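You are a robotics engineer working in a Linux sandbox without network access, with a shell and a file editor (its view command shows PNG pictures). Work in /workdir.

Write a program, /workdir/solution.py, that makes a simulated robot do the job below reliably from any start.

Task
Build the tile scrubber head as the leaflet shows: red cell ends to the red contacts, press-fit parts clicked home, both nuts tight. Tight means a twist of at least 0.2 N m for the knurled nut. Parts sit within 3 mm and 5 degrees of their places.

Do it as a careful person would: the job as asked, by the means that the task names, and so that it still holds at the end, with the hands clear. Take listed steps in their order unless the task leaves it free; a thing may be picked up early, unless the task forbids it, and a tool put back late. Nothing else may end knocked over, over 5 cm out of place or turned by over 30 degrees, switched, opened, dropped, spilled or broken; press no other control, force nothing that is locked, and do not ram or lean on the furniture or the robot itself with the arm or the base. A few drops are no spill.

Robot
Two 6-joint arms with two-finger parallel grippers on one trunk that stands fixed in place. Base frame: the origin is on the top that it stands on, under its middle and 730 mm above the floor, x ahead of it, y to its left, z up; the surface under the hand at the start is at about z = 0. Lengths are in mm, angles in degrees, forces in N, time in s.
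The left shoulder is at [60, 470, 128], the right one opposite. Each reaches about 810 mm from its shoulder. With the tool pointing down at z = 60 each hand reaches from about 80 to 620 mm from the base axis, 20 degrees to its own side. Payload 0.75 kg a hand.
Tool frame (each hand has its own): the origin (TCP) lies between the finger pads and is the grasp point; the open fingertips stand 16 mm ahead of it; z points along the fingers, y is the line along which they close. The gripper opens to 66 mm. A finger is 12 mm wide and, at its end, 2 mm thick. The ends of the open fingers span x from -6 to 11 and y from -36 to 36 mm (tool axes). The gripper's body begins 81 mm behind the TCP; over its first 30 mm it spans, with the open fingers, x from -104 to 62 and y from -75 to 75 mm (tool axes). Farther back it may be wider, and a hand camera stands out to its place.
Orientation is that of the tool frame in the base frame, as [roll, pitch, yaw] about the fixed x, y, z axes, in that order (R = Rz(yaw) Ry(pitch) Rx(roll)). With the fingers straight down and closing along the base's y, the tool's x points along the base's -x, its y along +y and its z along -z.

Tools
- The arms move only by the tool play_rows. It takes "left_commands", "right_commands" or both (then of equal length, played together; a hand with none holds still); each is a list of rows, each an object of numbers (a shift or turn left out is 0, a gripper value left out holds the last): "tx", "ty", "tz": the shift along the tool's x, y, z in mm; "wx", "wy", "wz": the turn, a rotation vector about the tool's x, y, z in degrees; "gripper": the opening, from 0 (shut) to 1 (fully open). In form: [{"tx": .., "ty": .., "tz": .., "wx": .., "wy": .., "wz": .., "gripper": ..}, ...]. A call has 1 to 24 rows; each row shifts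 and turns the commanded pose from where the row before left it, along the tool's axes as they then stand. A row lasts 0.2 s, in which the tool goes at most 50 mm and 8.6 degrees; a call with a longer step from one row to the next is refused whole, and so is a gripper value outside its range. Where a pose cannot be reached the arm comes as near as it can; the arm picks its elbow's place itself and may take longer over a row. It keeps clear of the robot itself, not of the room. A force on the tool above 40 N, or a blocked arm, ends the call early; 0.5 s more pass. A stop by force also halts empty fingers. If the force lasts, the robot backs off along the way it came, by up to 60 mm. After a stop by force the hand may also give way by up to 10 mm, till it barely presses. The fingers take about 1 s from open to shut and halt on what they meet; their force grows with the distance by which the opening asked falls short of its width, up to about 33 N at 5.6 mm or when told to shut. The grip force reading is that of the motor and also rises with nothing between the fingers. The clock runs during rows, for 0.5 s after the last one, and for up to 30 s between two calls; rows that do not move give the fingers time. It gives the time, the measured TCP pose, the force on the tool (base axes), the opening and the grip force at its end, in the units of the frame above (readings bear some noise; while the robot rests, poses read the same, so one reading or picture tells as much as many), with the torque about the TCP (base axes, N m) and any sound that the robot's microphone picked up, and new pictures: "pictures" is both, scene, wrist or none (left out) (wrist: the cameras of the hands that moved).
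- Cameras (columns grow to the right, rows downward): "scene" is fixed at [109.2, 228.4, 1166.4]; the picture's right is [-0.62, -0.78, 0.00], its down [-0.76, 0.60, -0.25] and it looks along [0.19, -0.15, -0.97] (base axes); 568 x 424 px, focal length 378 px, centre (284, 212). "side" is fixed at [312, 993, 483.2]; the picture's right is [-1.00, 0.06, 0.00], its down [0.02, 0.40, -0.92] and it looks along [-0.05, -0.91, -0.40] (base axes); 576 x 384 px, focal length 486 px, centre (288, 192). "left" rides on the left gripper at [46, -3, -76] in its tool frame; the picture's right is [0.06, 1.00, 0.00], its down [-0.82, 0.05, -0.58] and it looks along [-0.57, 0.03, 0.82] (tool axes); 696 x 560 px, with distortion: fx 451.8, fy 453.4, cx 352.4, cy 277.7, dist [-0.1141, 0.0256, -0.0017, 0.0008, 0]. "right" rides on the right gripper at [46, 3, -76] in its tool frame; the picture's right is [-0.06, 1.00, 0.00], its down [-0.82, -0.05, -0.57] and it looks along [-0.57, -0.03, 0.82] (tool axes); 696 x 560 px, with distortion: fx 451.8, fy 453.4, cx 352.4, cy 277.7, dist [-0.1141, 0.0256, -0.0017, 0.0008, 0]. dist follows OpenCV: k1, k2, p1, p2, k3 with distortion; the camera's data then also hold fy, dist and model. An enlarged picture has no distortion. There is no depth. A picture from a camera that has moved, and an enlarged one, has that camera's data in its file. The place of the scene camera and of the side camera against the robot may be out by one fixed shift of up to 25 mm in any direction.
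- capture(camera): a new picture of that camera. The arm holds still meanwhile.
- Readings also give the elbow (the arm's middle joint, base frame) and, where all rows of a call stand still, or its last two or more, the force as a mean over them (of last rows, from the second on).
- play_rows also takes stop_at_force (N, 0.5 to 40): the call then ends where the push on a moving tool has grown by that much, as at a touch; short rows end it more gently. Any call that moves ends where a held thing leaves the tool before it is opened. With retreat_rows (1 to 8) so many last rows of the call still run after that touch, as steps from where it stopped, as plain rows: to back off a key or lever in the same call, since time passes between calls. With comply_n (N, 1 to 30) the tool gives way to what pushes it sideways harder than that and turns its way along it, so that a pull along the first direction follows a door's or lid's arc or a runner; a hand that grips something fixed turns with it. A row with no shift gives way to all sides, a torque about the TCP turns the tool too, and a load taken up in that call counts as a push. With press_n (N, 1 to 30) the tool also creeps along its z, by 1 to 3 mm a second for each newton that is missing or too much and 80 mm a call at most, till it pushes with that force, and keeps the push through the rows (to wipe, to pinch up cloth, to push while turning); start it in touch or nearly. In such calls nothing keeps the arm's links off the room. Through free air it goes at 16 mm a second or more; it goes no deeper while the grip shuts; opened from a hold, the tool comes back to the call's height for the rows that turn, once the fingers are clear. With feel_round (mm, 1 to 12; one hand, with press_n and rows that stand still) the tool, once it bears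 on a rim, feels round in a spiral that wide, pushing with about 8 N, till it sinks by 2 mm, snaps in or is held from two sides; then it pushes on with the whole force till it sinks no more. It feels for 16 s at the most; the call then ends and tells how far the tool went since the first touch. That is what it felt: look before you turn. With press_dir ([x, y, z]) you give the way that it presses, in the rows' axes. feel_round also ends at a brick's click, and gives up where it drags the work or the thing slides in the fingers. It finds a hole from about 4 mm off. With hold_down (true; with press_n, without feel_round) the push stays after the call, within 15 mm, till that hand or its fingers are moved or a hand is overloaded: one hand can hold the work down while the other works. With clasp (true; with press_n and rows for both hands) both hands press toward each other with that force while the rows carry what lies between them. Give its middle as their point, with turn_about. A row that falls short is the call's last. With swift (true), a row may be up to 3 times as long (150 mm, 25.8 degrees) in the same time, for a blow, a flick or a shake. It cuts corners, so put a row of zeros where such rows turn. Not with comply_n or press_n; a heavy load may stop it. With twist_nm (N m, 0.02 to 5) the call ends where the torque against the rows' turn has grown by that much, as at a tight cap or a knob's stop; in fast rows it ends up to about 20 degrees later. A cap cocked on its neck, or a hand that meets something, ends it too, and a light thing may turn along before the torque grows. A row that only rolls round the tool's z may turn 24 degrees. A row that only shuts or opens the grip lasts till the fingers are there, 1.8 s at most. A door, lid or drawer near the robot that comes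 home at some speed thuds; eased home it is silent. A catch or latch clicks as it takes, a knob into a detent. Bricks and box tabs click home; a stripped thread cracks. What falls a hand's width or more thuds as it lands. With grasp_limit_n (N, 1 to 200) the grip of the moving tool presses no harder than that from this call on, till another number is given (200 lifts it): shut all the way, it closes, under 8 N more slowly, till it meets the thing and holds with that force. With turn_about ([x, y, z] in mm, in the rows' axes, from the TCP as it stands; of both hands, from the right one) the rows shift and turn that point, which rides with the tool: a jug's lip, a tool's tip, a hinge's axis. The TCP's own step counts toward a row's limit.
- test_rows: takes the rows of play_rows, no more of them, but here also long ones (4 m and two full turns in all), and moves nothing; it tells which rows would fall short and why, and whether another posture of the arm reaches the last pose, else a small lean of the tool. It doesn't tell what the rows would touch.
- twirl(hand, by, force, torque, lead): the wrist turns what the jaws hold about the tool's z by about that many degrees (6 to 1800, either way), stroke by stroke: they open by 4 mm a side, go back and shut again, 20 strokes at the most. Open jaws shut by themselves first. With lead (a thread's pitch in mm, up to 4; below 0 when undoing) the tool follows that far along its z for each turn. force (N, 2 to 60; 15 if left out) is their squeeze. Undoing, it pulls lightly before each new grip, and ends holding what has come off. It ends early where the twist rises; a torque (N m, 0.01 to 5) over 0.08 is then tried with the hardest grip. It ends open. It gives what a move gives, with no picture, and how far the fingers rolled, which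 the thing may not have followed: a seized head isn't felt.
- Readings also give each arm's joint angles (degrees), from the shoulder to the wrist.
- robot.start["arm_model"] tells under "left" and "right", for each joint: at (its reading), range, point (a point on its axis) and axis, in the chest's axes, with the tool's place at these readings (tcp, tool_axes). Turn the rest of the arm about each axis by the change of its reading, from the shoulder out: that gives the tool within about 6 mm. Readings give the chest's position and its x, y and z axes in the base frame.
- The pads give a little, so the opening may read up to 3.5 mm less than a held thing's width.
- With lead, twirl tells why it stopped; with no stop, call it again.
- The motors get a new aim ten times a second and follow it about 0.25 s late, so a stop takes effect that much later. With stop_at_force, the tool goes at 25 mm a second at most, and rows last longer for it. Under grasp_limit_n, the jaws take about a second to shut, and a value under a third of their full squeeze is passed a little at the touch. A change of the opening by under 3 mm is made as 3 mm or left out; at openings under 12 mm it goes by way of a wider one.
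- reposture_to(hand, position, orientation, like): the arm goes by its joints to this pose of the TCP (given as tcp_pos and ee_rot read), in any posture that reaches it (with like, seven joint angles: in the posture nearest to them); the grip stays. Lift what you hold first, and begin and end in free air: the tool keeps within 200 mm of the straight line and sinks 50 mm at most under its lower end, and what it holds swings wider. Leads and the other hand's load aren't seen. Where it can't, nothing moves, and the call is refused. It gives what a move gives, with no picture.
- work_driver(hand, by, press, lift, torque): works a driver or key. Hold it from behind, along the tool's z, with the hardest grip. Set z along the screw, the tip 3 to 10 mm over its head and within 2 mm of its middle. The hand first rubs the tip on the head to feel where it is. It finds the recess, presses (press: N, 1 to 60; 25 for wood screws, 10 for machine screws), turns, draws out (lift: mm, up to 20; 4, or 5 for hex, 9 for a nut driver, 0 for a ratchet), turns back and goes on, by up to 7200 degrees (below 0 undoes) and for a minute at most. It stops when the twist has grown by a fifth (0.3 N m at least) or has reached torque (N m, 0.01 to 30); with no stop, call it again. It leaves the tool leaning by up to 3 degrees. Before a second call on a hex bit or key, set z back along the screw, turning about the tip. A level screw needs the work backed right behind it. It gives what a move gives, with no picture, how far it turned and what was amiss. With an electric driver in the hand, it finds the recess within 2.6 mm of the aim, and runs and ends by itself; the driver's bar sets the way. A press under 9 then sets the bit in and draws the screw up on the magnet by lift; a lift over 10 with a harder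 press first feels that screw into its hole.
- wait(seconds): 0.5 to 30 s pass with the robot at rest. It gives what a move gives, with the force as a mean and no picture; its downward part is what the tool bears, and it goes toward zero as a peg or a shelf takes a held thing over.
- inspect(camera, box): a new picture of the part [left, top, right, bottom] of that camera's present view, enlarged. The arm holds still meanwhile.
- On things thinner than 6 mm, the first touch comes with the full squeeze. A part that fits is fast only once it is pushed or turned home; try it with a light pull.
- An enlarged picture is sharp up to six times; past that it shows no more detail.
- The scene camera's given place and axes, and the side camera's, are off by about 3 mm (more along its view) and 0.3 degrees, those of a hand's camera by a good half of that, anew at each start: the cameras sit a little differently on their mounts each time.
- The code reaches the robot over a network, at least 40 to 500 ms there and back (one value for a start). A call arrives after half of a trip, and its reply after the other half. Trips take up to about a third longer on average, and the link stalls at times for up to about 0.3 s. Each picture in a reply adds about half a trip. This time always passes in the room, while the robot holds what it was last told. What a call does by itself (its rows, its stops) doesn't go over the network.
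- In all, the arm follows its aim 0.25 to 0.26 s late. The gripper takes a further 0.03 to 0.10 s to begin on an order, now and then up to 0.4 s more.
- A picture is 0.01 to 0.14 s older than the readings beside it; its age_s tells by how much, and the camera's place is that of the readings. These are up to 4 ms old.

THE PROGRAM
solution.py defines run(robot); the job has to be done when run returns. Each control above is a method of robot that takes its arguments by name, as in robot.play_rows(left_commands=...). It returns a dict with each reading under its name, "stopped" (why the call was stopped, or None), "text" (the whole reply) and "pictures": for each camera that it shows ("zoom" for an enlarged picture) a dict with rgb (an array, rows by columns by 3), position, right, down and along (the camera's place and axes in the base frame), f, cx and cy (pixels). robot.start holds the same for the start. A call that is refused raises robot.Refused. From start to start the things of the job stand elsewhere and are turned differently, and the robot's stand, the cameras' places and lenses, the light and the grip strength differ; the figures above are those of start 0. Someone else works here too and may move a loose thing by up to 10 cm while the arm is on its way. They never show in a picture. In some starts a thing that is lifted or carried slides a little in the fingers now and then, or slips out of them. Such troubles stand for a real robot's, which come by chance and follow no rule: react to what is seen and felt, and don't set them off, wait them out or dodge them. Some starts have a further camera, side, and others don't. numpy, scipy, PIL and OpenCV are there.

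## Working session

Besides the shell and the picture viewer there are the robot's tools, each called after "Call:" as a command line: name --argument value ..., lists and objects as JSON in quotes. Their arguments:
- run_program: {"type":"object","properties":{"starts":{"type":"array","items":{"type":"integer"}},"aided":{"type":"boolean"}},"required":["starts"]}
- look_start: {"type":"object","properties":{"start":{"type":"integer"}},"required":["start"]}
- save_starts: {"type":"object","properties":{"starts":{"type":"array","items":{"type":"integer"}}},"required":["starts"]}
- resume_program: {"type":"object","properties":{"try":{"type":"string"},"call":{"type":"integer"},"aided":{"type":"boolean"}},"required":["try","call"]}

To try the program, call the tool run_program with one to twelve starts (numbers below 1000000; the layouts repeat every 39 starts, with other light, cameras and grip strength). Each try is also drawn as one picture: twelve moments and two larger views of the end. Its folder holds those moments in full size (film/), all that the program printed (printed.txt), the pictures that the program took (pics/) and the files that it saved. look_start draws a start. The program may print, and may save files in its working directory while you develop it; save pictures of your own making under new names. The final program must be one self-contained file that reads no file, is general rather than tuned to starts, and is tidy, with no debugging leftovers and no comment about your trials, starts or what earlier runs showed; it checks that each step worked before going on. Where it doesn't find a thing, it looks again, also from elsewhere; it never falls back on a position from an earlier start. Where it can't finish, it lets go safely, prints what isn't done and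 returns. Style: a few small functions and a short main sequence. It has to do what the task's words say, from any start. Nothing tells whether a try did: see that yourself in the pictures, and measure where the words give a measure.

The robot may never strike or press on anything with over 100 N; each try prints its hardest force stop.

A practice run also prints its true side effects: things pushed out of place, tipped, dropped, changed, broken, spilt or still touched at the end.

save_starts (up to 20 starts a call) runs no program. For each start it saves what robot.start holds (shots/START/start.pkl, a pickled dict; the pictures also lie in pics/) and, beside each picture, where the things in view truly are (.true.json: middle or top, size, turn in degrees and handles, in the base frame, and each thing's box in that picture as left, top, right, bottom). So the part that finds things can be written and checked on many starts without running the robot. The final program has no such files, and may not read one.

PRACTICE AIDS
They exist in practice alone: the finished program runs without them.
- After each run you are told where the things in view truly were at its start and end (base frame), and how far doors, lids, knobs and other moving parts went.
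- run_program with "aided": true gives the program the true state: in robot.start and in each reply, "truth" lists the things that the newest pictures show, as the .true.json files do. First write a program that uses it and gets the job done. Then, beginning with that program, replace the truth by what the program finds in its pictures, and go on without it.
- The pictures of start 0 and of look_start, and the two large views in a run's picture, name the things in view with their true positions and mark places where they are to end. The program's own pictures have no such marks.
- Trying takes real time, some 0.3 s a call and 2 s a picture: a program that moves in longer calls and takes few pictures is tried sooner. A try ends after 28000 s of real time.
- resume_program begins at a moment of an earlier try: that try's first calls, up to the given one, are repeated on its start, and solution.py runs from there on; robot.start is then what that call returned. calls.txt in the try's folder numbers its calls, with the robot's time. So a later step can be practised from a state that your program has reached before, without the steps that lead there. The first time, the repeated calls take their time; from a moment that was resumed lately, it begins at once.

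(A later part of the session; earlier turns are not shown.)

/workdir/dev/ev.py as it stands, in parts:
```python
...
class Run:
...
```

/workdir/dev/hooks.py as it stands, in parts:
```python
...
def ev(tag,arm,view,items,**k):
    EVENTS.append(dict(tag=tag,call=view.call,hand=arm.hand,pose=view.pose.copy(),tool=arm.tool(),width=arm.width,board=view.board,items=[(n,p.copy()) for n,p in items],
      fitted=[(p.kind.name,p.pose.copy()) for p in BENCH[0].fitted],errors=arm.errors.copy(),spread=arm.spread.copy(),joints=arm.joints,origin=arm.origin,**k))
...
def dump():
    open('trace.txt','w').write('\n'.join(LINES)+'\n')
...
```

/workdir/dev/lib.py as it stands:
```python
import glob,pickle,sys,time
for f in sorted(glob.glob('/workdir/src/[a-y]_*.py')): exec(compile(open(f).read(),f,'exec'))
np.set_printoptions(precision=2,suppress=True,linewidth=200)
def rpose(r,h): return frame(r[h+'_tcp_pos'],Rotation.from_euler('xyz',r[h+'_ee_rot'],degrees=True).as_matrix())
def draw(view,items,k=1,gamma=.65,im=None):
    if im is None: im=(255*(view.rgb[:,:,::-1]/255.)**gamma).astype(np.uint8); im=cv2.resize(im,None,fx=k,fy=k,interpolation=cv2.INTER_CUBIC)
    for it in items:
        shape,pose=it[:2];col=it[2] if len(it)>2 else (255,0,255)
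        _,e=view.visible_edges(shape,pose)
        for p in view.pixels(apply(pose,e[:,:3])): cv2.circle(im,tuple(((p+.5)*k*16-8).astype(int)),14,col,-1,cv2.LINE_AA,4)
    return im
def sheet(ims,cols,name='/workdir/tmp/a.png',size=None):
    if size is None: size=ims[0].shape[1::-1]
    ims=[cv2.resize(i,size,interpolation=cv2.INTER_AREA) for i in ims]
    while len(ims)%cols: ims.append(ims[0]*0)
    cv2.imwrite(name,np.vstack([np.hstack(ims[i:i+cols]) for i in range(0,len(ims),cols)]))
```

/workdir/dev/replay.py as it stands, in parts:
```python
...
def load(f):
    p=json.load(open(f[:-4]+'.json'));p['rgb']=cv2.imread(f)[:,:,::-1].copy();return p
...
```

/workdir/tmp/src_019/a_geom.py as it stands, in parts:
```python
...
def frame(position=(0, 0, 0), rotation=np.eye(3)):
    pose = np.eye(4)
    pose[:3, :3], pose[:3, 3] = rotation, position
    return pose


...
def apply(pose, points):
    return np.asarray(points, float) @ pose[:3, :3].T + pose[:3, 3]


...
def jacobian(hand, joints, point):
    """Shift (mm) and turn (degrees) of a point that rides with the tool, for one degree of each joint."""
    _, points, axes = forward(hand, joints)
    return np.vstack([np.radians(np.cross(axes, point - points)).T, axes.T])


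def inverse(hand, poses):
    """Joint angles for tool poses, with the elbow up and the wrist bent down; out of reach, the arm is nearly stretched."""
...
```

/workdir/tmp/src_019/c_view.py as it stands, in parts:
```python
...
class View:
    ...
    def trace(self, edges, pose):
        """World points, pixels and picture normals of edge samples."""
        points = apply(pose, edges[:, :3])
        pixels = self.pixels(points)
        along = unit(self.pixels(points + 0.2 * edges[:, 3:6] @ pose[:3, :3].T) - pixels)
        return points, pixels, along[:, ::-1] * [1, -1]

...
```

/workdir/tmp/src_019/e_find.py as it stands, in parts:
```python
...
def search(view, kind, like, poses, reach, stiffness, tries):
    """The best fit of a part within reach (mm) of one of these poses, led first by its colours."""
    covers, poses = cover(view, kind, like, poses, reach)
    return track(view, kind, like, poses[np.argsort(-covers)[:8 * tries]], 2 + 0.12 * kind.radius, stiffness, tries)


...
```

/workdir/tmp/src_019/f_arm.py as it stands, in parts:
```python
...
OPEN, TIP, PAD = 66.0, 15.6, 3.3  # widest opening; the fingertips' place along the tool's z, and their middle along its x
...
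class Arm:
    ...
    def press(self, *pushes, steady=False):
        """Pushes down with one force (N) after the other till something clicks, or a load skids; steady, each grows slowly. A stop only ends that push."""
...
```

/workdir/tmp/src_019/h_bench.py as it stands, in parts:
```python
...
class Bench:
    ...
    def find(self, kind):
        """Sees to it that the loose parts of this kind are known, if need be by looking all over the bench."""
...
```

```bash
cd /workdir; cat > tmp/t32.py <<'E'
__name__='x'
exec(open('/workdir/dev/ev.py').read())
rows=[]
for d in sorted(glob.glob('/workdir/runs/01[89]_start*')):
    L=pickle.load(open(d+'/log.pkl','rb'));prev=None
    for l in open(d+'/trace.txt'):
        m=re.search(r'^\s*(\d+)\s.*dip 1.0 push (\d+) went \[(.*?)\]',l)
        if not m:
            if 'HEARD' not in l: prev=None
            if 'HEARD' in l: prev=None
            continue
        c,push=int(m.group(1)),int(m.group(2));name,k,r=L['calls'][c-1];h='left' if 'left_commands' in k else 'right'
        P=frame(r[h+'_tcp_pos'],Rotation.from_euler('xyz',r[h+'_ee_rot'],degrees=True).as_matrix());q=inverse(h,P)
        J=jacobian(h,q,P[:3,3]);Jt=jacobian(h,q,apply(P,(0,0,TIP)))
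        tau=-(J[:3].T@np.array(r[h+'_contact_force'])*57.3e-3+J[3:].T@np.array(r[h+'_moment']))
        want=-57.3e-3*Jt[2]*push
        cur=(c,push,tau,want,q,np.array(list(map(float,m.group(3).split()))),np.array(r[h+'_contact_force']),h)
        if prev and prev[0]==c-1 and abs(cur[5][2])<.7: rows.append((prev,cur))
        prev=cur
pickle.dump(rows,open('tmp/press.pkl','wb'))
print(len(rows))
for j in range(6):
    x=np.array([c[3][j]-p[3][j] for p,c in rows]);y=np.array([c[2][j]-p[2][j] for p,c in rows]);dq=np.array([c[4][j]-p[4][j] for p,c in rows])
    A=np.c_[x,dq];co=np.linalg.lstsq(A,y,rcond=None)[0]
    X=np.array([c[3][j] for p,c in rows]);Y=np.array([c[2][j] for p,c in rows]);c2=np.linalg.lstsq(np.c_[X,np.ones(len(X))],Y,rcond=None)[0]
    r0=np.array([p[2][j]-c2[0]*p[3][j]-c2[1] for p,c in rows]);r1=Y-c2[0]*X-c2[1]
    print(j+1,'dx rms %.2f'%x.std(),'mean %.2f'%x.mean(),'coef',co.round(2),'res %.2f'%(y-A@co).std(),'| abs',c2.round(2),'res %.2f'%r1.std(),'autocorr %.2f'%np.corrcoef(r0,r1)[0,1])
E
python3 tmp/t32.py | cut -c1-200
```

```text
188
1 dx rms 0.00 mean 0.00 coef [0.   0.66] res 0.68 | abs [ 0.   -0.05] res 0.60 autocorr 0.31
2 dx rms 2.52 mean 3.11 coef [0.87 0.96] res 2.76 | abs [0.49 6.04] res 2.55 autocorr 0.36
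3 dx rms 1.41 mean 1.80 coef [ 1.23 -0.23] res 4.01 | abs [0.75 3.16] res 3.30 autocorr 0.28
4 dx rms 0.27 mean 0.03 coef [1.01 0.22] res 0.22 | abs [ 1.01 -0.02] res 0.23 autocorr 0.53
5 dx rms 0.18 mean 0.16 coef [ 4.54 -1.03] res 2.47 | abs [2.06 0.71] res 1.92 autocorr 0.21
6 dx rms 0.00 mean 0.00 coef [ 0.   -0.03] res 0.05 | abs [-0.   -0.01] res 0.06 autocorr 0.58
```

```bash
cd /workdir; sed -i "s/57.3e-3+J\[3:\]/57.3e-3-J[3:]/" tmp/t32.py; python3 tmp/t32.py | cut -c1-200; python3 - <<'E'
import pickle,numpy as np
rows=pickle.load(open('/workdir/tmp/press.pkl','rb'))
for p,c in rows[:12]: print(c[1],c[2].round(1),c[3].round(1),c[4].round(),c[6])
E
grep -n "def jacobian" -A12 src/a_geom.py | cut -c1-160
```

```text
188
1 dx rms 0.00 mean 0.00 coef [0.  1.4] res 0.80 | abs [ 0.   -0.08] res 0.70 autocorr 0.33
2 dx rms 2.52 mean 3.11 coef [0.87 0.68] res 3.41 | abs [0.43 6.5 ] res 3.07 autocorr 0.34
3 dx rms 1.41 mean 1.80 coef [1.21 0.02] res 4.68 | abs [0.63 3.71] res 3.81 autocorr 0.27
4 dx rms 0.27 mean 0.03 coef [0.92 0.02] res 0.33 | abs [0.99 0.01] res 0.29 autocorr 0.33
5 dx rms 0.18 mean 0.16 coef [ 4.43 -1.23] res 3.13 | abs [1.39 0.87] res 2.46 autocorr 0.22
6 dx rms 0.00 mean 0.00 coef [-0.    0.03] res 0.05 | abs [0.   0.01] res 0.06 autocorr 0.58
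21 [ 0.1 11.1  7.5  1.2  1.4  0. ] [-0.  11.8  6.9  1.2  0.6  0. ] [  54.   39.   62.  -16.   70. -125.] [ 3.5  3.8 19.5]
15 [ 0.8  7.7  3.4  0.5 -0.9  0. ] [0.  8.6 4.7 0.3 0.2 0. ] [  54.   46.   48.   -6.   82. -124.] [-1.   3.4 14.5]
15 [-0.4 10.8  7.1 -0.2  1.7 -0. ] [ 0.   9.4  5.7 -0.   1.2 -0. ] [57. 43. 47.  1. 69. -1.] [ 1.8 -4.  17.9]
15 [ 0.7 11.7 10.  -1.5  4.4  0. ] [-0.   9.9  5.9 -1.2  1.2 -0. ] [ 49.  51.  46.  27.  58. 129.] [12.  15.3 16.8]
21 [ 2.5 17.  14.6 -2.   6.8 -0.1] [-0.  13.8  8.2 -1.8  1.6 -0. ] [ 49.  50.  46.  27.  59. 128.] [18.6 20.5 23.9]
21 [-0.1 10.   6.8  1.2  1.3  0.2] [-0.  11.9  7.1  1.3  0.8  0. ] [  56.   37.   66.  -19.   65. -126.] [ 2.6  3.2 17.5]
15 [ 0.2  5.5 -0.9  0.1 -4.4  0.1] [ 0.   8.6  4.6  0.5  0.1 -0. ] [  54.   48.   44.   -9.   86. -124.] [-12.3  15.7  12.3]
21 [-1.  15.2 11.5  0.5  4.   0. ] [ 0.  12.   6.4  0.7  0.1  0. ] [  54.   48.   43.   -9.   86. -124.] [ 10.  -15.1  24.6]
15 [ 0.   9.5  6.3  0.   1.5 -0. ] [ 0.   9.4  5.6  0.1  1.1 -0. ] [57. 44. 45. -1. 70.  0.] [ 2.6 -4.  16.1]
15 [ 0.1 13.7 10.2  0.2  3.5 -0. ] [0.  8.7 4.8 0.  0.3 0. ] [52. 47. 46. -0. 81.  1.] [  8.2 -10.2  21.7]
21 [-0.5 17.  13.4  0.   5.2  0. ] [ 0.  12.2  6.8  0.   0.5 -0. ] [52. 47. 46. -1. 81.  1.] [ 12.1 -16.8  26.5]
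15 [ 0.1  8.8  4.7  0.  -0.1  0. ] [ 0.   8.   4.6  0.   0.1 -0. ] [51. 36. 57. -0. 85. 81.] [-1.2  2.  16.2]
102:def jacobian(hand, joints, point):
103-    """Shift (mm) and turn (degrees) of a point that rides with the tool, for one degree of each joint."""
104-    _, points, axes = forward(hand, joints)
105-    return np.vstack([np.radians(np.cross(axes, point - points)).T, axes.T])
106-
107-
108-def inverse(hand, poses):
109-    """Joint angles for tool poses, with the elbow up and the wrist bent down; out of reach, the arm is nearly stretched."""
110-    side = SIDE[hand]
111-    x, y, z = np.moveaxis(poses[..., :3, 3] - WRIST_TO_TCP * poses[..., :3, 2] - shoulder(hand), -1, 0)
112-    upper, crank = math.hypot(UPPER_ARM, ELBOW_OFFSET), math.atan2(ELBOW_OFFSET, UPPER_ARM)
113-    cosine = (x * x + y * y + z * z - upper ** 2 - FOREARM ** 2) / (2 * upper * FOREARM)
114-    bend, heading = np.arccos(np.clip(cosine, -0.99, 0.99)), np.arctan2(y, x)
```

```bash
cd /workdir; t(){ awk -v a=$2 -v b=$3 '$1>=a && $1<=b' runs/019_start$1/trace.txt | grep -v "register\|STOPPED" | cut -c1-150; echo; }; t 35 88 135; t 36 518 560
```

```text
  88  243.0   hold s0.77 e79 slid [ 0.4 -0.1 -0.4 -0.1  0.5 -0.1] at [ 45.3 -50.6  51.2] ax [-0.8 -1.4] F [0.8 1.7 4.3] w32.7
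  88  243.0   off [ 1.1  4.1 14.7]
  89  245.3   stroke from [0.9 3.9 9.8] to [-0.1  0.   3.2] [-0.1 -0.1 -0.2]
  89  245.3   hold s0.73 e74 slid [-0.   0.  -0.  -0.2 -0.1  0. ] at [ 44.6 -53.9  44.9] ax [-0.6 -0.5] F [-5.9 -6.8  0.3] w32.7
  89  245.3   off [0.4 1.  8.4]
  89  245.3  lined up h 8.4
  90  248.9   dip 16.4 push 2 went [ -0.3  -1.2 -11. ] F [ -9.2 -14.    3.4]
  90  248.9   hold s0.71 e68 slid [ 0.2  0.1 -1.2  0.3 -0.7  0. ] at [ 43.8 -55.4  35.3] ax [-0.5  0.9] F [ -9.2 -14.    3.4] w32.7
  90  248.9   off [-0.3 -0.3 -1.2]
  91  251.2   hold s0.73 e57 slid [ 0.8 -0.1 -0.9 -0.1  0.6 -0.1] at [ 42.9 -55.   32.2] ax [ 0.3 -0. ] F [ 5.5  9.4 17.2] w32.7
  91  251.2   off [-1.  0.  5.]
  92  253.2   dip 1.0 push 9 went [-0.1 -0.1 -0. ] F [ 1.   2.5 11.1]
  93  254.4   dip 1.0 push 15 went [-0.1 -0.  -0.4] F [ 2.2  3.7 14.7]
  94  255.6   dip 1.0 push 21 went [-0.2 -0.  -0.3] F [ 5.9  6.6 20.2]
  95  256.8   dip 1.0 push 27 went [ 0.1 -0.5 -2.3] F [12.6 17.2 25.7]
  96  258.1   dip 1.0 push 33 went [-0.2  0.  -0.4] F [12.  14.7 31. ]
  97  259.3 SETBACK in dip stopped in row 2 (right hand): the force on the tool passed its limit at 40 N (the reading
  98  260.3   hold s0.75 e60 slid [ 1.9 -0.3 -1.5 -0.2  5.1 -0.3] at [ 40.4 -56.   31.2] ax [ 5.4 -0.2] F [-5.8 -7.8 -0.9] w32.7
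  98  260.3   off [-2.4 -1.   4. ]
  98  260.3 SETBACK in insert the part has skidded off its seat
  99  263.4   let go None w32.7
  99  263.4   housing moved True
 100  267.6   dip 23.7 push 0 went [  1.   -0.4 -12. ] F [ -5.1 -11.3  -0.4]
 101  270.8   let go 40 w39.7
 101  270.8 SETBACK in lift the part is stuck
 102  274.8   let go 48 w47.8
 119  286.6 survey origin [399.7   1.4  17. ] missing [] inside ['control module'] scene moved [ 1.1 -1.8  0.1 -0.  -0.   0.9]
 119  286.6 PART 1 control module cpu 80
 120  317.8 overlook [ 44.  -55.   36.5] 190 right
 120  317.8   SEEN s0.70 e95 [-0.1 -0.4  8.  -0.8  2.5  0. ]
 120  317.8  TAMP
 122  323.7   stroke from [1.4 0.4 6.5] to [ 0.4 -0.7  0.8] [-0.1 -0.1 -0.1]
 123  325.7   dip 9.8 push 2 went [-0.4 -0.2 -7.3] F [-7.4 -7.9  5.7]
 124  326.9   dip 1.0 push 9 went [0.  0.1 0. ] F [ 6.1  6.3 15.9]
 125  328.1   dip 1.0 push 15 went [ 0.  -0.  -0.1] F [ 7.9  7.4 21. ]
 126  329.4 HEARD snap
 126  329.4   dip 1.0 push 21 went [-1.  -0.3 -2.1] F [ 6.9  7.9 22.1]
 127  332.0   let go None w0.0
 127  332.0 PART 2 motor cpu 82
 131  350.8   sight motor True T m1.26 s0.56 tilt 90 [136.9 363.   13.8] moved [-4.5  2.  -0.2] turned 0 arm [ 0.5 -0.3  3.3 -0.1 -0.5  0. ]
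 131  350.8  grip left w28 tooltilt 0 q [11. 30. 84.  3. 65. 19.]
 132  354.2   sight motor True  m1.06 s0.48 tilt 90 [137.3 362.6  13.9] moved [ 0.4 -0.4  0.1] turned 0 arm [ 0.4 -0.1  1.2 -0.  -0.2 -0. ]
 133  355.7   fingers 38 -> 37.8 tip [130.4 364.6  28.9]
 135  358.5   fingers 0 -> 26.5 tip [130.  361.8   4.7]

 518 1424.7   fingers 0 -> 20.8 tip [135.8 265.1   7.2]
 519 1427.4   let go None w20.8
 519 1427.4   hold s0.62 e69 slid [-0.6  0.1 -0.3  0.1 -0.4 -0. ] at [134.3 267.   22. ] ax [-0.1 -0.1] F [ 0.7  0.8 -7.5] w20.8
 519 1427.4   flipped e-20 
 519 1427.4  place SEAT tooltilt 22 q [57. 44. 46. -1. 70. -5.]
 520 1432.8   hold s0.54 e50 slid [ 0.4 -0.1 -1.2 -0.1 -0.2  0. ] at [ -1.  -59.  104.5] ax [-0.9  1.1] F [ 16.7 -24.3   5.5] w20.8
 520 1432.8   off [-1.1  1.2 12.2]
 521 1436.5   stroke from [-1.1  1.1  7.2] to [-0.7  0.8 -2.4] [-0.3 -0.3  0.1]
 521 1436.5   hold s0.55 e53 slid [-0.5 -0.1  0.9  0.3 -0.2 -0.1] at [ -0.4 -60.1  94.3] ax [-0.4  0.9] F [-9.2 10.9 -0.3] w20.8
 521 1436.5   off [-0.4  0.1  2. ]
 521 1436.5  lined up h 2.0
 522 1440.4   dip 10.0 push 2 went [ 0.9  0.2 -9.3] F [-12.1  20.6  -2.2]
 522 1440.4   hold s0.42 e25 slid [ 0.4  0.2  0.4  0.2 -1.7 -0.1] at [  0.4 -59.2  84.5] ax [-0.5  1.7] F [-12.1  20.6  -2.2] w20.8
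 522 1440.4   off [ 0.3  1.1 -7.9]
 523 1443.8   dip 1.0 push 9 went [-0.  -0.  -0.1] F [-8.9 15.3  5.6]
 524 1445.0   dip 1.0 push 15 went [-0.   0.3  0. ] F [ 3.1 -3.3 18.8]
 525 1446.3   dip 1.0 push 21 went [-0.1  0.8 -0.3] F [  7.9 -12.3  24.6]
 526 1447.7 SETBACK in dip stopped in row 2 (left hand): the force on the tool passed its limit at 40 N (the readings
 527 1449.1   dip 1.0 push 33 went [-0.7  1.6 -0.4] F [  8.3 -11.   21.5]
 528 1450.7 SETBACK in dip stopped in row 3 (left hand): the force on the tool passed its limit at 40 N (the readings
 529 1451.7   hold s0.53 e29 slid [-3.4 -0.2 -1.2  0.2 -4.6 -0.1] at [  0.9 -58.5  85.2] ax [-1.7  4.9] F [ 11.5 -17.7   7. ] w20.8
 529 1451.7   off [0.7 2.2 3.6]
 529 1451.7 SETBACK in insert the part has skidded off its seat
 530 1456.3   let go None w20.8
 530 1456.3   housing moved True
 531 1462.3   dip 33.1 push 0 went [ -0.3  -2.1 -21.1] F [ 4.5 -7.1  6. ]
 532 1465.5   let go 28 w27.9
 532 1465.5 SETBACK in lift the part is stuck
 533 1469.3   let go 36 w35.6
 546 1481.0 survey origin [388.3  12.3  17. ] missing ['brush lock'] inside [] scene moved [-0.1  1.   0.  -0.  -0.  -0.4]
 546 1481.0 PART 18 brush lock cpu 190
 548 1492.8 overlook [  0.  -60.   92.3] 190 right
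 548 1492.8   SEEN s0.69 e126 [ 1.1  1.2  1.2 -1.9  1.6 -0. ]
 548 1492.8  TAMP
 550 1503.2   stroke from [ 1.1 -2.3  9.8] to [-1.2  0.8 -4.2] [-0.3  0.7  0. ]
 551 1505.2   stroke from [-1.2  0.8 -4.2] to [-0.6  0.6 -3.7] [-0.4  0.3  0. ]
 552 1507.3   stroke from [-0.6  0.6 -3.7] to [-1.1 -0.5 -1.1] [-0.1  0.1 -0.1]
 553 1509.1   dip 7.9 push 2 went [-0.3 -0.2 -6.2] F [ 4.3  4.7 10.5]
 554 1510.5   dip 1.0 push 9 went [-0.4 -0.4 -0.1] F [ 4.4  5.9 16.2]
 555 1511.8   dip 1.0 push 15 went [-0.4 -0.2 -0.2] F [-5.1 -5.5 14.3]
 556 1513.0   dip 1.0 push 21 went [-0.1 -0.2 -0.2] F [ 4.8  4.7 24.1]
 557 1514.2 HEARD snap
 557 1514.2   dip 1.0 push 27 went [-0.3 -0.7 -1. ] F [ 5.7  6.4 29.8]
 558 1516.9   let go None w0.0
 560 1524.9 END cpu 197 wall 8618 [[[-0.09, -2.43, -0.8, -0.09, -0.25, -0.14], [0.13, -0.24, -0.09, 0.22, 0.27, 0.12]], [[-0.06, -2.27, -0.78, -0.14, 
```

```bash
cd /workdir; cat > tmp/t33.py <<'E'
import re,glob,collections
C=collections.Counter()
for d in sorted(glob.glob('/workdir/runs/01[5-9]_start*')):
    part='';seq=[];tamp=False
    def flush():
        global seq
        if seq:
            s=' '.join(seq);first=s.find('STOP');click=s.find('*')
            kind='clean' if click>=0 and (first<0 or click<first) else 'afterstop' if click>=0 else 'none+stop' if first>=0 else 'none'
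            C[('tamp' if tamp else 'hand',part if kind!='clean' else '',kind)]+=1
            if kind=='afterstop' or tamp and kind!='clean': print(d[-11:],'TAMP' if tamp else 'hand',part,s[:200])
        seq=[]
    for l in open(d+'/trace.txt'):
        if ' PART ' in l: flush();part=l.split()[4];tamp=False
        if ' TAMP' in l: flush();tamp=True
        m=re.search(r'dip 1.0 push (\d+) went \[(.*?)\] F \[(.*?)\]',l)
        if m:
            w=list(map(float,m.group(2).split()));F=list(map(float,m.group(3).split()));h=(F[0]**2+F[1]**2)**.5*(1 if F[0]>0 else -1)
            seq.append('%s:%.0f/%.0f'%(m.group(1),F[2],h))
        elif 'in dip' in l: seq.append('STOP')
        elif 'HEARD' in l and seq: seq.append('*')
        elif 'let go' in l: flush()
for k in sorted(C): print(k,C[k])
E
python3 tmp/t33.py | head -70;  awk '/ PART 18/{p=1} p' runs/018_start24/trace.txt | grep -v "register\|STOPPED" | cut -c1-150 | sed -n 10,34p
```

```text
/015_start1 TAMP pinion 9:3/-18 15:11/-10 21:19/7 STOP 15:7/-4 STOP 15:0/-23 STOP
/015_start5 TAMP cell 9:9/-4
/016_start1 TAMP pinion 9:10/-2 15:21/18 21:17/-1 STOP STOP 39:30/21 STOP 22:8/-15 STOP STOP STOP 24:9/-13 STOP 20:16/14 *
016_start14 hand brush 9:8/-12 15:24/24 STOP 27:25/26 * 33:15/-11
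016_start16 hand control 9:13/21 15:13/10 21:18/24 27:19/17 STOP STOP STOP 22:14/28 STOP STOP 47:26/21 24:9/-2 * 70:37/14
/016_start3 hand pinion 9:9/-10 15:25/21 STOP 27:14/-12 33:16/-12 39:29/19 45:32/14 22:16/11 STOP 40:21/-18 * 47:23/-21
018_start27 TAMP pinion 9:11/-5 15:19/12 21:26/20 STOP 33:22/13 STOP 45:22/-11 22:9/-10 33:16/-8 40:26/14 STOP 20:12/8 *
019_start39 TAMP control 9:14/6 15:23/20 21:19/-1 STOP STOP STOP STOP 22:18/16 STOP STOP STOP 20:20/29 20:12/1 20:14/13 24:15/5 STOP
019_start39 TAMP control 9:10/-5 15:23/23 21:26/19 STOP STOP STOP 45:32/20 22:9/-8 33:17/-7 STOP STOP 20:18/30 20:17/24 20:12/6 24:22/26 STOP
019_start39 TAMP control 9:20/24 15:23/27 21:26/22 STOP STOP STOP STOP 22:14/10 STOP STOP STOP 20:16/14 20:19/25 20:16/16 24:20/24 STOP
019_start39 TAMP control 9:8/-11 15:17/5 21:25/18 STOP STOP STOP 45:27/-2 22:9/-14 33:21/1 40:27/8 47:33/13 20:11/-0 20:10/-3 20:14/12 24:18/15 STOP
019_start39 TAMP control 9:16/12 15:21/16 21:20/4 STOP 33:27/26 STOP STOP 22:16/18 STOP STOP STOP 20:12/6 20:9/-1 20:12/10 24:14/3 STOP
019_start39 hand brush 9:20/23 15:23/21 STOP 27:14/8 33:21/15 * STOP
019_start60 TAMP cell 9:11/-11
019_start60 TAMP pinion 9:9/-16 15:24/21 21:14/-18 27:33/20 33:25/-10 STOP * STOP
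019_start67 TAMP cell 9:9/-0
('hand', '', 'clean') 176
('hand', 'brush', 'afterstop') 2
('hand', 'brush', 'none+stop') 5
('hand', 'cell', 'none') 19
('hand', 'cell', 'none+stop') 2
('hand', 'control', 'afterstop') 1
('hand', 'control', 'none+stop') 10
('hand', 'fuse', 'none+stop') 6
('hand', 'pinion', 'afterstop') 1
('hand', 'pinion', 'none') 3
('hand', 'pinion', 'none+stop') 12
('tamp', '', 'clean') 69
('tamp', 'cell', 'none') 3
('tamp', 'control', 'none+stop') 5
('tamp', 'pinion', 'afterstop') 3
('tamp', 'pinion', 'none+stop') 1
 583 1380.4  place SEAT tooltilt 22 q [58. 46. 42. -0. 71. -3.]
 584 1385.8   hold s0.52 e54 slid [ 0.8 -0.2  0.1  0.   2.6  0. ] at [ -0.7 -59.3 112.2] ax [ 0.3 -0.8] F [  7.8 -11.9   4.3] w20.6
 584 1385.8   off [-0.7  0.6 19.9]
 585 1389.9   stroke from [-0.8  0.8 14.9] to [-0.4 -0.5 -8.3] [0.3 0.4 0.2]
 585 1389.9   hold s0.36 e15 slid [-0.6  0.2  0.2  0.8 -4.2 -0.4] at [  0.2 -61.1  89. ] ax [-1.2  4.1] F [  6.1 -11.    7. ] w20.6
 585 1389.9   off [ 0.  -0.5 -3.3]
 586 1394.1   stroke from [ 0.1 -0.9 -8.3] to [-1.2  0.3  1.2] [ 0.1 -0.   0.1]
 586 1394.1   hold s0.54 e53 slid [-0.3 -0.3 -0.5 -0.4  1.3  0.2] at [ -1.3 -60.1  99.1] ax [ 0. -1.] F [-14.   24.2  -6.2] w20.6
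 586 1394.1   off [-1.3 -0.2  6.8]
 587 1398.2   stroke from [-1.4  0.1  1.8] to [  0.1   0.1 -11.7] [ 0.8  0.5 -0.1]
 587 1398.2   hold s0.44 e24 slid [-0.   0.2  1.3 -0.1 -1.3  0. ] at [  0.6 -60.3  84.4] ax [-0.5  0.7] F [  8.6 -14.8   5.2] w20.6
 587 1398.2   off [ 0.5 -0.2 -7.9]
 588 1401.7   stroke from [  0.5  -0.2 -12.9] to [-0.2  1.7 -8.9] [-0.4 -0.2  0. ]
 588 1401.7   hold s0.52 e33 slid [-0.  -0.  -0.9  0.1  1.2 -0. ] at [ -0.3 -58.2  89.2] ax [ 0.2 -0.2] F [ 4.  -4.8 -1.5] w20.6
 588 1401.7   off [-0.3  1.8 -3.1]
 589 1405.2   stroke from [-0.4  1.9 -8.1] to [-0.   0.3 -8.5] [0.2 0.2 0.1]
 589 1405.2   hold s0.41 e20 slid [ 0.4  0.2 -0.   0.8 -1.  -0.3] at [ -0.  -59.4  88.7] ax [0.2 1.5] F [  7.8 -10.9   1.3] w20.6
 589 1405.2   off [-0.   0.8 -3.6]
 590 1408.8   stroke from [-0.1  0.7 -8.6] to [-1.   0.9  6.6] [-0.3  0.  -0.3]
 590 1408.8   hold s0.53 e45 slid [ 0.  -0.2 -0.5 -0.3  0.9  0.1] at [ -1.2 -59.2 104.4] ax [-0.1 -0.3] F [-14.9  23.8  -6.5] w20.6
 590 1408.8   off [-1.2  0.7 12.1]
 590 1408.8  lined up h 12.1
 591 1413.7   dip 20.1 push 2 went [ -0.4   0.2 -12.8] F [ 1.2 -2.2  8.3]
 591 1413.7   hold s0.48 e36 slid [-0.4  0.1  0.2 -0.7  0.1  0.3] at [ -1.6 -59.   91.5] ax [ 0.1 -1.7] F [ 1.2 -2.2  8.3] w20.6
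 591 1413.7   off [-1.6  0.8 -0.8]
```

```bash
cd /workdir; cat tmp/mcl_a.txt tmp/mcl_b.txt | grep -v "l52(w20 c1.)>SEAT3. *$\|60(w26 c1.)>SEAT.. *$" | cut -c1-220 | head -90
```

```text
missing []
0 019_start39 19 20s 
1 017_start1 19 13s 
2 019_start41 19 18s 
3 017_start3 19 17s 
     12 knurled nut [-203. -236.  -10.] l45(w26 c31)>T90/42 l52(w26 c12)>SEAT37
4 019_start43 17 27s 
     6 idler gear [ 55. 480. -10.] l37(w35 c28)>T90/54 l60(w35 c12)>SEAT30 
     7 pinion [121. 466.  -7.] l60(w17 c16)>SEAT30 11:none 12:none
5 017_start5 19 13s 
     2 motor [162. 344.  14.] l8(w28 c19)>T90/9 l60(w28 c12)>SEAT28
6 013_start6 19 12s 
     0 fuse [142.  -6.   7.] r25(w20 c33)>T90/22 r52(w20 c18)>T0/39 l0(w14 c0)>SEAT3 
     2 motor [ -6. 567.  -3.] l0(w28 c19)>T90/0 l60(w28 c12)>SEAT31
7 017_start7 19 9s 
8 016_start8 19 9s 
missing []
20 018_start20 19 17s 
     2 motor [137. 356.  14.] l0(w28 c19)>T90/5 l60(w28 c12)>SEAT32 
21 019_start60 19 19s 
     7 pinion [161. 499.  -7.] l0(w17 c25)>T90/2 r60(w17 c16)>SEAT29
22 018_start22 18 13s 
     2 motor [165. 368.  14.] l8(w28 c19)>T90/7 l60(w28 c12)>SEAT31 12:none
23 018_start23 19 13s 
24 018_start24 18 9s 
     2 motor [134. 338.  21.] l39(w28 c23)>T90/30 l60(w28 c11)>SEAT31 7:none
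25 018_start25 18 9s 
     0 fuse [ 140. -120.    7.] r0(w20 c26)>T90/0 l45(w20 c17)>T0/47 l0(w14 c0)>SEAT0 10:none
26 018_start26 19 15s 
27 018_start27 19 11s 
28 019_start67 19 13s 
     0 fuse [131.   5.   7.] r12(w20 c29)>T90/7 r52(w20 c15)>SEAT36
29 018_start29 19 9s 
     0 fuse [138.   3.   7.] l31(w20 c25)>T90/26 l37(w20 c17)>T0/51 l0(w14 c0)>SEAT1 
     2 motor [-27. 429.  14.] l60(w28 c11)>SEAT28
30 018_start30 19 15s 
     2 motor [128. 436.  14.] l1(w28 c19)>T90/1 l60(w28 c12)>SEAT31 
```

```bash
cd /workdir; cat > tmp/t34.py <<'E'
__name__='x'
exec(open('/workdir/dev/ev.py').read())
rows=pickle.load(open('tmp/press.pkl','rb'))
rad=lambda c:np.hypot(*c[6][:2])*np.sign(c[6][0])
y=np.array([rad(c) for p,c in rows]);y0=np.array([rad(p) for p,c in rows]);push=np.array([c[1] for p,c in rows]);dq=np.array([c[4]-p[4] for p,c in rows]);fz=np.array([c[6][2] for p,c in rows])
print('mean',y.mean(),'sd',y.std(),'corr prev %.2f push %.2f'%(np.corrcoef(y,y0)[0,1],np.corrcoef(y,push)[0,1]))
for j in range(6): print(j+1,'dq sd %.3f'%dq[:,j].std(),'mean %.3f'%dq[:,j].mean(),'corr %.2f'%np.corrcoef(y,dq[:,j])[0,1],'sign %.2f'%np.corrcoef(y,np.sign(dq[:,j]))[0,1])
o=np.argsort(dq[:,2])
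for k in np.array_split(o,10): print('dq3 %.3f'%dq[k,2].mean(),'rad %.0f +- %.0f'%(y[k].mean(),y[k].std()),'fz-push %.1f'%(fz-push)[k].mean())
R=Run('019:39');print(R.calls[66][2]['text'][:1200]);print(R.calls[65][1])
E
python3 tmp/t34.py | cut -c1-700
```

```text
mean 6.438129463860767 sd 10.984588317089065 corr prev 0.23 push 0.14
1 dq sd 0.032 mean -0.003 corr -0.05 sign -0.04
2 dq sd 0.117 mean 0.006 corr -0.46 sign -0.30
3 dq sd 0.218 mean 0.015 corr 0.48 sign 0.37
4 dq sd 0.088 mean 0.006 corr -0.01 sign 0.03
5 dq sd 0.208 mean 0.057 corr -0.39 sign -0.32
6 dq sd 0.121 mean -0.013 corr -0.06 sign 0.12
dq3 -0.443 rad -3 +- 12 fz-push -4.3
dq3 -0.129 rad -3 +- 11 fz-push -2.2
dq3 -0.037 rad 5 +- 7 fz-push -1.0
dq3 0.008 rad 6 +- 10 fz-push 1.5
dq3 0.031 rad 6 +- 8 fz-push -0.9
dq3 0.052 rad 9 +- 8 fz-push 2.1
dq3 0.084 rad 9 +- 10 fz-push 1.2
dq3 0.118 rad 10 +- 8 fz-push 1.7
dq3 0.174 rad 11 +- 12 fz-push 1.6
dq3 0.319 rad 15 +- 10 fz-push 2.9
time: 174.1
left_tcp_pos: [17.7, 207.1, 239.3]
left_ee_rot: [179.8, 0.1, -9.1]
left_contact_force: [-0.7, 1.2, -0.9]
left_moment: [-0.19, -0.08, 0.06]
left_gripper_width: 25.8
left_finger_force: 0.1
left_joint angles: [99.1, -17.7, 0.0, 106.3, 0.0, 91.2, -90.1]
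left_elbow: [64.8, 504.0, 432.1]
right_tcp_pos: [438.3, -53.2, 82.0]
right_ee_rot: [174.6, -21.4, 10.3]
right_contact_force: [5.9, 7.2, 1.0]
right_moment: [0.02, 0.14, -0.03]
right_gripper_width: 34.7
right_finger_force: 31.5
right_joint angles: [54.3, 36.8, 0.0, 65.9, -20.4, 66.8, -128.7]
right_elbow: [193.1, -285.1, 333.0]
right joints allow a turn about the tool's z of: [300.0, -40.0]
chest position: [0.1, 0.0, 127.9]
chest axes: [[1.0, 0.0, 0.0], [0.0, 1.0, 0.0], [0.0, 0.0, 1.0]]
stops so far: 1, the hardest at 40 N
stopped in row 2 (right hand): the force on the tool passed its limit at 40 N (the readings are from after the stop); the commanded pose is now the measured one
{'right_commands': [{'tx': -5.7892, 'ty': 1.45547, 'tz': 7.21011, 'wx': -0.7775, 'wy': -1.08844, 'wz': -0.42727}, {'tx': -0.19527, 'ty': -0.01725, 'tz': 0.4538, 'wx': -0.0335, 'wy': -0.0353, 'wz': -0.01576}], 'pictures': 'none'}
```

```bash
cd /workdir; python3 - <<'E'
import pickle
L=pickle.load(open('/workdir/runs/019_start39/log.pkl','rb'))
for c in range(93,115):
    n,k,r=L['calls'][c-1];print(c,len(k['right_commands']),k.get('press_n'),r['time'],r['right_tcp_pos'],r['right_contact_force'],r['right_joint angles'],(r['stopped'] or '')[:70])
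print(L['calls'][106][2]['text'][-400:])
E
```

```text
93 6 None 217.6 [447.2, -51.8, 92.7] [1.0, 1.2, 3.8] [48.9, 45.5, 0.0, 45.3, -5.0, 85.3, -0.5] 
94 6 None 219.4 [447.3, -52.1, 90.1] [-9.5, -11.3, 6.3] [48.9, 45.8, 0.0, 45.2, -5.0, 85.2, -0.5] 
95 2 None 220.3 [447.2, -52.3, 90.0] [3.7, 4.5, 14.3] [48.9, 45.8, 0.0, 45.4, -5.0, 85.2, -0.5] 
96 2 None 221.3 [447.2, -52.6, 90.0] [12.7, 15.2, 23.3] [48.9, 45.7, 0.0, 45.5, -5.0, 85.1, -0.5] 
97 2 None 222.2 [447.2, -52.6, 90.1] [-0.6, -1.3, 19.3] [48.9, 45.6, 0.0, 45.7, -5.0, 84.9, -0.5] 
98 2 None 223.2 [446.3, -51.1, 90.1] [6.0, 8.9, 3.3] [49.0, 45.5, 0.0, 45.8, -4.9, 84.7, -0.5] stopped in row 2 (right hand): the force on the tool passed its limit 
99 3 None 224.7 [446.3, -51.0, 89.6] [7.0, 8.1, 3.2] [49.1, 45.6, 0.0, 45.9, -5.0, 84.7, -0.7] stopped in row 3 (right hand): the force on the tool passed its limit 
100 3 None 225.8 [446.3, -51.1, 89.6] [6.7, 8.4, 4.0] [49.1, 45.5, 0.0, 46.0, -5.0, 84.6, -0.7] stopped in row 3 (right hand): the force on the tool passed its limit 
101 4 None 227.2 [446.2, -51.1, 89.6] [7.7, 8.5, 4.5] [49.1, 45.4, 0.0, 46.2, -5.0, 84.4, -0.8] stopped in row 4 (right hand): the force on the tool passed its limit 
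102 3 None 228.3 [446.1, -51.7, 89.8] [10.4, 11.8, 18.1] [49.1, 45.2, 0.0, 46.5, -5.1, 84.3, -0.7] 
103 3 None 229.7 [446.1, -51.3, 89.6] [6.0, 7.1, 4.2] [49.1, 45.2, 0.0, 46.5, -5.0, 84.2, -0.8] stopped in row 3 (right hand): the force on the tool passed its limit 
104 3 None 231.1 [446.0, -51.4, 89.6] [8.1, 8.5, 4.8] [49.1, 45.0, 0.0, 46.9, -5.0, 83.8, -0.8] stopped in row 3 (right hand): the force on the tool passed its limit 
105 4 None 232.8 [445.6, -51.4, 89.7] [6.7, 8.0, 4.7] [49.1, 45.1, 0.0, 46.8, -4.9, 84.0, -1.0] stopped in row 4 (right hand): the force on the tool passed its limit 
106 3 None 233.9 [445.7, -51.8, 89.7] [18.0, 22.7, 20.4] [49.0, 44.8, 0.0, 47.3, -4.9, 83.6, -1.1] 
107 15 30 235.6 [445.4, -51.5, 89.6] [2.6, 3.0, 1.1] [49.0, 43.4, 0.0, 49.9, -4.9, 81.0, -0.9] stopped in row 6 (right hand): the force on the tool passed its limit 
108 3 None 236.8 [445.0, -52.1, 90.1] [1.0, 0.7, 11.6] [49.0, 43.4, 0.0, 49.9, -4.8, 81.2, -1.0] 
109 15 30 238.6 [445.0, -51.6, 89.4] [3.8, 3.5, 2.8] [49.0, 41.8, 0.0, 53.0, -4.7, 78.0, -1.1] stopped in row 7 (right hand): the force on the tool passed its limit 
110 3 None 239.8 [444.7, -52.1, 89.6] [8.5, 10.2, 13.6] [48.9, 41.7, 0.0, 53.1, -4.5, 78.1, -1.2] 
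111 15 30 241.6 [444.6, -51.8, 89.3] [3.3, 4.8, 2.3] [49.0, 40.3, 0.0, 55.9, -4.6, 75.2, -1.2] stopped in row 7 (right hand): the force on the tool passed its limit 
112 3 None 242.7 [443.7, -52.4, 89.6] [3.4, 4.0, 14.7] [48.9, 40.2, 0.0, 55.9, -4.5, 75.5, -1.3] 
113 4 None 243.8 [443.5, -52.1, 89.4] [6.8, 8.0, 4.1] [49.0, 40.2, 0.0, 55.9, -4.4, 75.4, -1.3] stopped in row 3 (right hand): the force on the tool passed its limit 
114 9 None 246.2 [443.7, -52.9, 123.3] [-2.0, -2.0, -8.6] [49.0, 38.6, 0.0, 52.4, -4.6, 79.6, -1.5] 
t_elbow: [224.0, -282.0, 305.1]
right joints allow a turn about the tool's z of: [170.0, -170.0]
chest position: [0.1, 0.0, 127.9]
chest axes: [[1.0, 0.0, 0.0001], [0.0, 1.0, 0.0], [-0.0001, 0.0, 1.0]]
stops so far: 11, the hardest at 40 N
stopped in row 6 (right hand): the force on the tool passed its limit at 40 N (the readings are from after the stop); the commanded pose is now the measured one
```

```bash
cd /workdir; awk '$1>=140 && $1<=400' runs/019_start39/trace.txt | grep -v "register\|STOPPED\|in dip\|dip 1.0\|stroke\|survey\|PART\|let go" | cut -c1-150 | head -60; python3 dev/ev.py 019:39:63,70,90,134,395,396,422,433 2>&1 | tail -3
```

```text
 157  315.6 SETBACK in tamp the part does not click home
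 176  350.1   sight control module True T m1.33 s0.64 tilt 6 [ 43.2 -54.1  37.6] moved [-1.   1.4 -4.9] turned 4 arm [-0.8 -0.1 -0.8  0.1  0.  -0.2]
 176  350.1  grip right w34 tooltilt 11 q [  53.   52.   39.  -15.   92. -129.]
 177  355.0   sight control module True  m1.34 s0.69 tilt 14 [ 43.5 -56.   42.7] moved [ 0.3 -1.9  5. ] turned 8 arm [0.4 0.3 0.5 0.1 0.  0. ]
 178  356.4   fingers 44 -> 43.7 tip [ 44.2 -53.2  57.8]
 186  370.8   fingers 0 -> 26.0 tip [ 37.3 -55.9  41.8]
 186  370.8 SETBACK in pick the fingers missed the part
 205  405.8 overlook [ 44.  -55.   36.5] 190 right
 205  405.8   UNSEEN s0.25 e5 [ 0.6 -0.6  3.6 -3.7  0.3 -0.5]
 207  413.0   sight control module True T m0.86 s0.51 tilt 91 [ 38.7 -58.2  47.8] moved [-4.8 -2.3  5.1] turned 77 arm [-1.2 -0.5 -0.9 -0.3  0.1 -0.3]
 207  413.0  grip right w26 tooltilt 25 q [ 56.  35.  71. -27.  62.  57.]
 208  435.0   sight control module True  m0.86 s0.53 tilt 88 [ 34.9 -59.1  50.5] moved [-3.8 -0.9  2.8] turned -3 arm [ 0.3  0.7  0.5 -0.1 -0.2  0.4]
 209  436.3   fingers 36 -> 35.6 tip [ 39.5 -57.2  65.4]
 212  440.8   fingers 0 -> 24.9 tip [ 34.7 -58.9  45.3]
 213  443.1   hold s0.49 e34 slid [-0.9 -0.3  2.8 -2.7 -2.3  0.2] at [ 37.5 -73.6  67.1] ax [-6.5 56.8] F [-2.1 -3.4 -8.3] w24.9
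 213  443.1   flipped e-5 
 213  443.1  place STAGE tilt 90 tooltilt 47 q [ 77.  39.  84. -18. 105. -14.]
 215  449.7   hold s0.53 e34 slid [-0.9 -0.1  0.9  1.5  1.3 -1.5] at [-199.7 -165.4   10.9] ax [-57.3  -2. ] F [-0.7 -1.3  4. ] w24.9
 219  461.1   sight control module True T m1.69 s0.82 tilt 90 [-210.  -166.1   -0.2] moved [ 2.  -1.1 -0.1] turned 0 arm [-0.1  0.2  0.6  0.  -0.   0.
 219  461.1  grip right w22 tooltilt 60 q [102.  22. 130. -73.  70. 148.]
 220  464.1   sight control module True  m1.77 s0.80 tilt 90 [-210.3 -166.5   -0.2] moved [-0.3 -0.3 -0. ] turned 0 arm [-0.4 -0.   0.  -0.   0.2  0. 
 221  465.1   fingers 32 -> 31.9 tip [-214.4 -165.4   19.3]
 223  467.9   fingers 0 -> 20.7 tip [-215.7 -165.3   -3.5]
 224  470.0   hold s0.88 e38 slid [ 2.2 -0.2  3.4  0.2  7.6 -0.1] at [-196.  -165.4   18.5] ax [-56.8  -0.9] F [ 1.2 -3.1 -8.2] w20.7
 224  470.0   flipped e11 
 224  470.0  place SEAT tooltilt 22 q [ 43.  36.  68.  14.  64. 124.]
 226  476.4   hold s0.81 e34 slid [ 0.4 -0.   0.1 -0.   1.   0. ] at [ 46.3 -54.8  44.4] ax [-1.  -1.5] F [-11.4 -11.6  -2.2] w20.7
 226  476.4   off [ 2.1 -0.2  8. ]
 227  478.8   hold s0.81 e34 slid [ 0.1  0.  -0.  -0.   0.3 -0. ] at [ 44.9 -54.3  40.5] ax [-1.2 -0.8] F [-3.  -3.7  0.7] w20.7
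 227  478.8   off [0.7 0.5 4.1]
 227  478.8  lined up h 4.1
 228  481.6   dip 12.1 push 2 went [-0.8 -1.2 -8.8] F [-12.4 -10.8   3.7]
 228  481.6   hold s0.80 e33 slid [-0.4  0.  -0.8  0.1  0.3  0.1] at [ 44.  -56.6  32. ] ax [-0.4 -0.5] F [-12.4 -10.8   3.7] w20.7
 228  481.6   off [-0.1 -1.7 -4.5]
 235  488.8   hold s0.80 e33 slid [ 0.2  0.  -0.1 -0.   0.2 -0. ] at [ 43.9 -56.2  32.1] ax [-0.5 -1. ] F [3.8 3.7 0.7] w20.7
 235  488.8   off [-0.2 -1.4  4.9]
 236  492.1   SEEN s0.57 e36 [-1.2 -0.4 -0.3 -2.6  0.7 -0.3]
 236  492.1  TAMP
 244  515.1   dip 8.9 push 2 went [-0.1 -0.3 -0.5] F [10.1 11.5 17.4]
 264  540.7 SETBACK in tamp the part does not click home
 284  578.8 overlook [ 44.  -55.   36.5] 190 right
 284  578.8   SEEN s0.39 e25 [ 0.1  0.5  3.2 -3.7 -0.4 -0.4]
 284  578.8  TAMP
 287  585.1   dip 10.6 push 2 went [-0.2 -0.5 -6.5] F [-14.8 -19.    4.1]
 307  610.3 SETBACK in tamp the part does not click home
 326  642.9   sight control module True T m1.29 s0.68 tilt 5 [ 44.  -52.5  45.8] moved [0.  1.2 2.4] turned 1 arm [-0.9 -0.2 -0.1  0.1 -0.1 -0.1]
 326  642.9  grip right w34 tooltilt 10 q [  53.   50.   40.  -15.   91. -128.]
 327  647.4   sight control module True  m1.29 s0.70 tilt 11 [ 43.8 -53.4  43.5] moved [-0.2 -1.  -2.3] turned 6 arm [0.7 0.3 0.3 0.2 0.  0. ]
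 328  648.8   fingers 44 -> 43.7 tip [ 45.6 -53.6  55.2]
 330  650.9   fingers 0 -> 33.3 tip [ 47.7 -51.5  48.5]
 331  653.5   housing moved True
 332  656.6   dip 13.9 push 0 went [  1.9  -0.6 -11.6] F [-0.8 -1.4  6.3]
 333  659.2 SETBACK in lift the part is stuck
 352  694.7 overlook [ 44.  -55.   36.5] 190 right
 352  694.7   SEEN s0.38 e31 [-0.9  0.8  6.6 -1.9  0.9  2.2]
 352  694.7  TAMP
 355  700.9   dip 8.2 push 2 went [ 0.1 -1.3 -5.1] F [-0.2 -0.1  7.7]
 375  727.3 SETBACK in tamp the part does not click home
 395  764.2 overlook [ 44.  -55.   36.5] 190 right
 395  764.2   SEEN s0.69 e83 [  0.7  -0.3   2.7 -11.2  -0.6   0.2]
```

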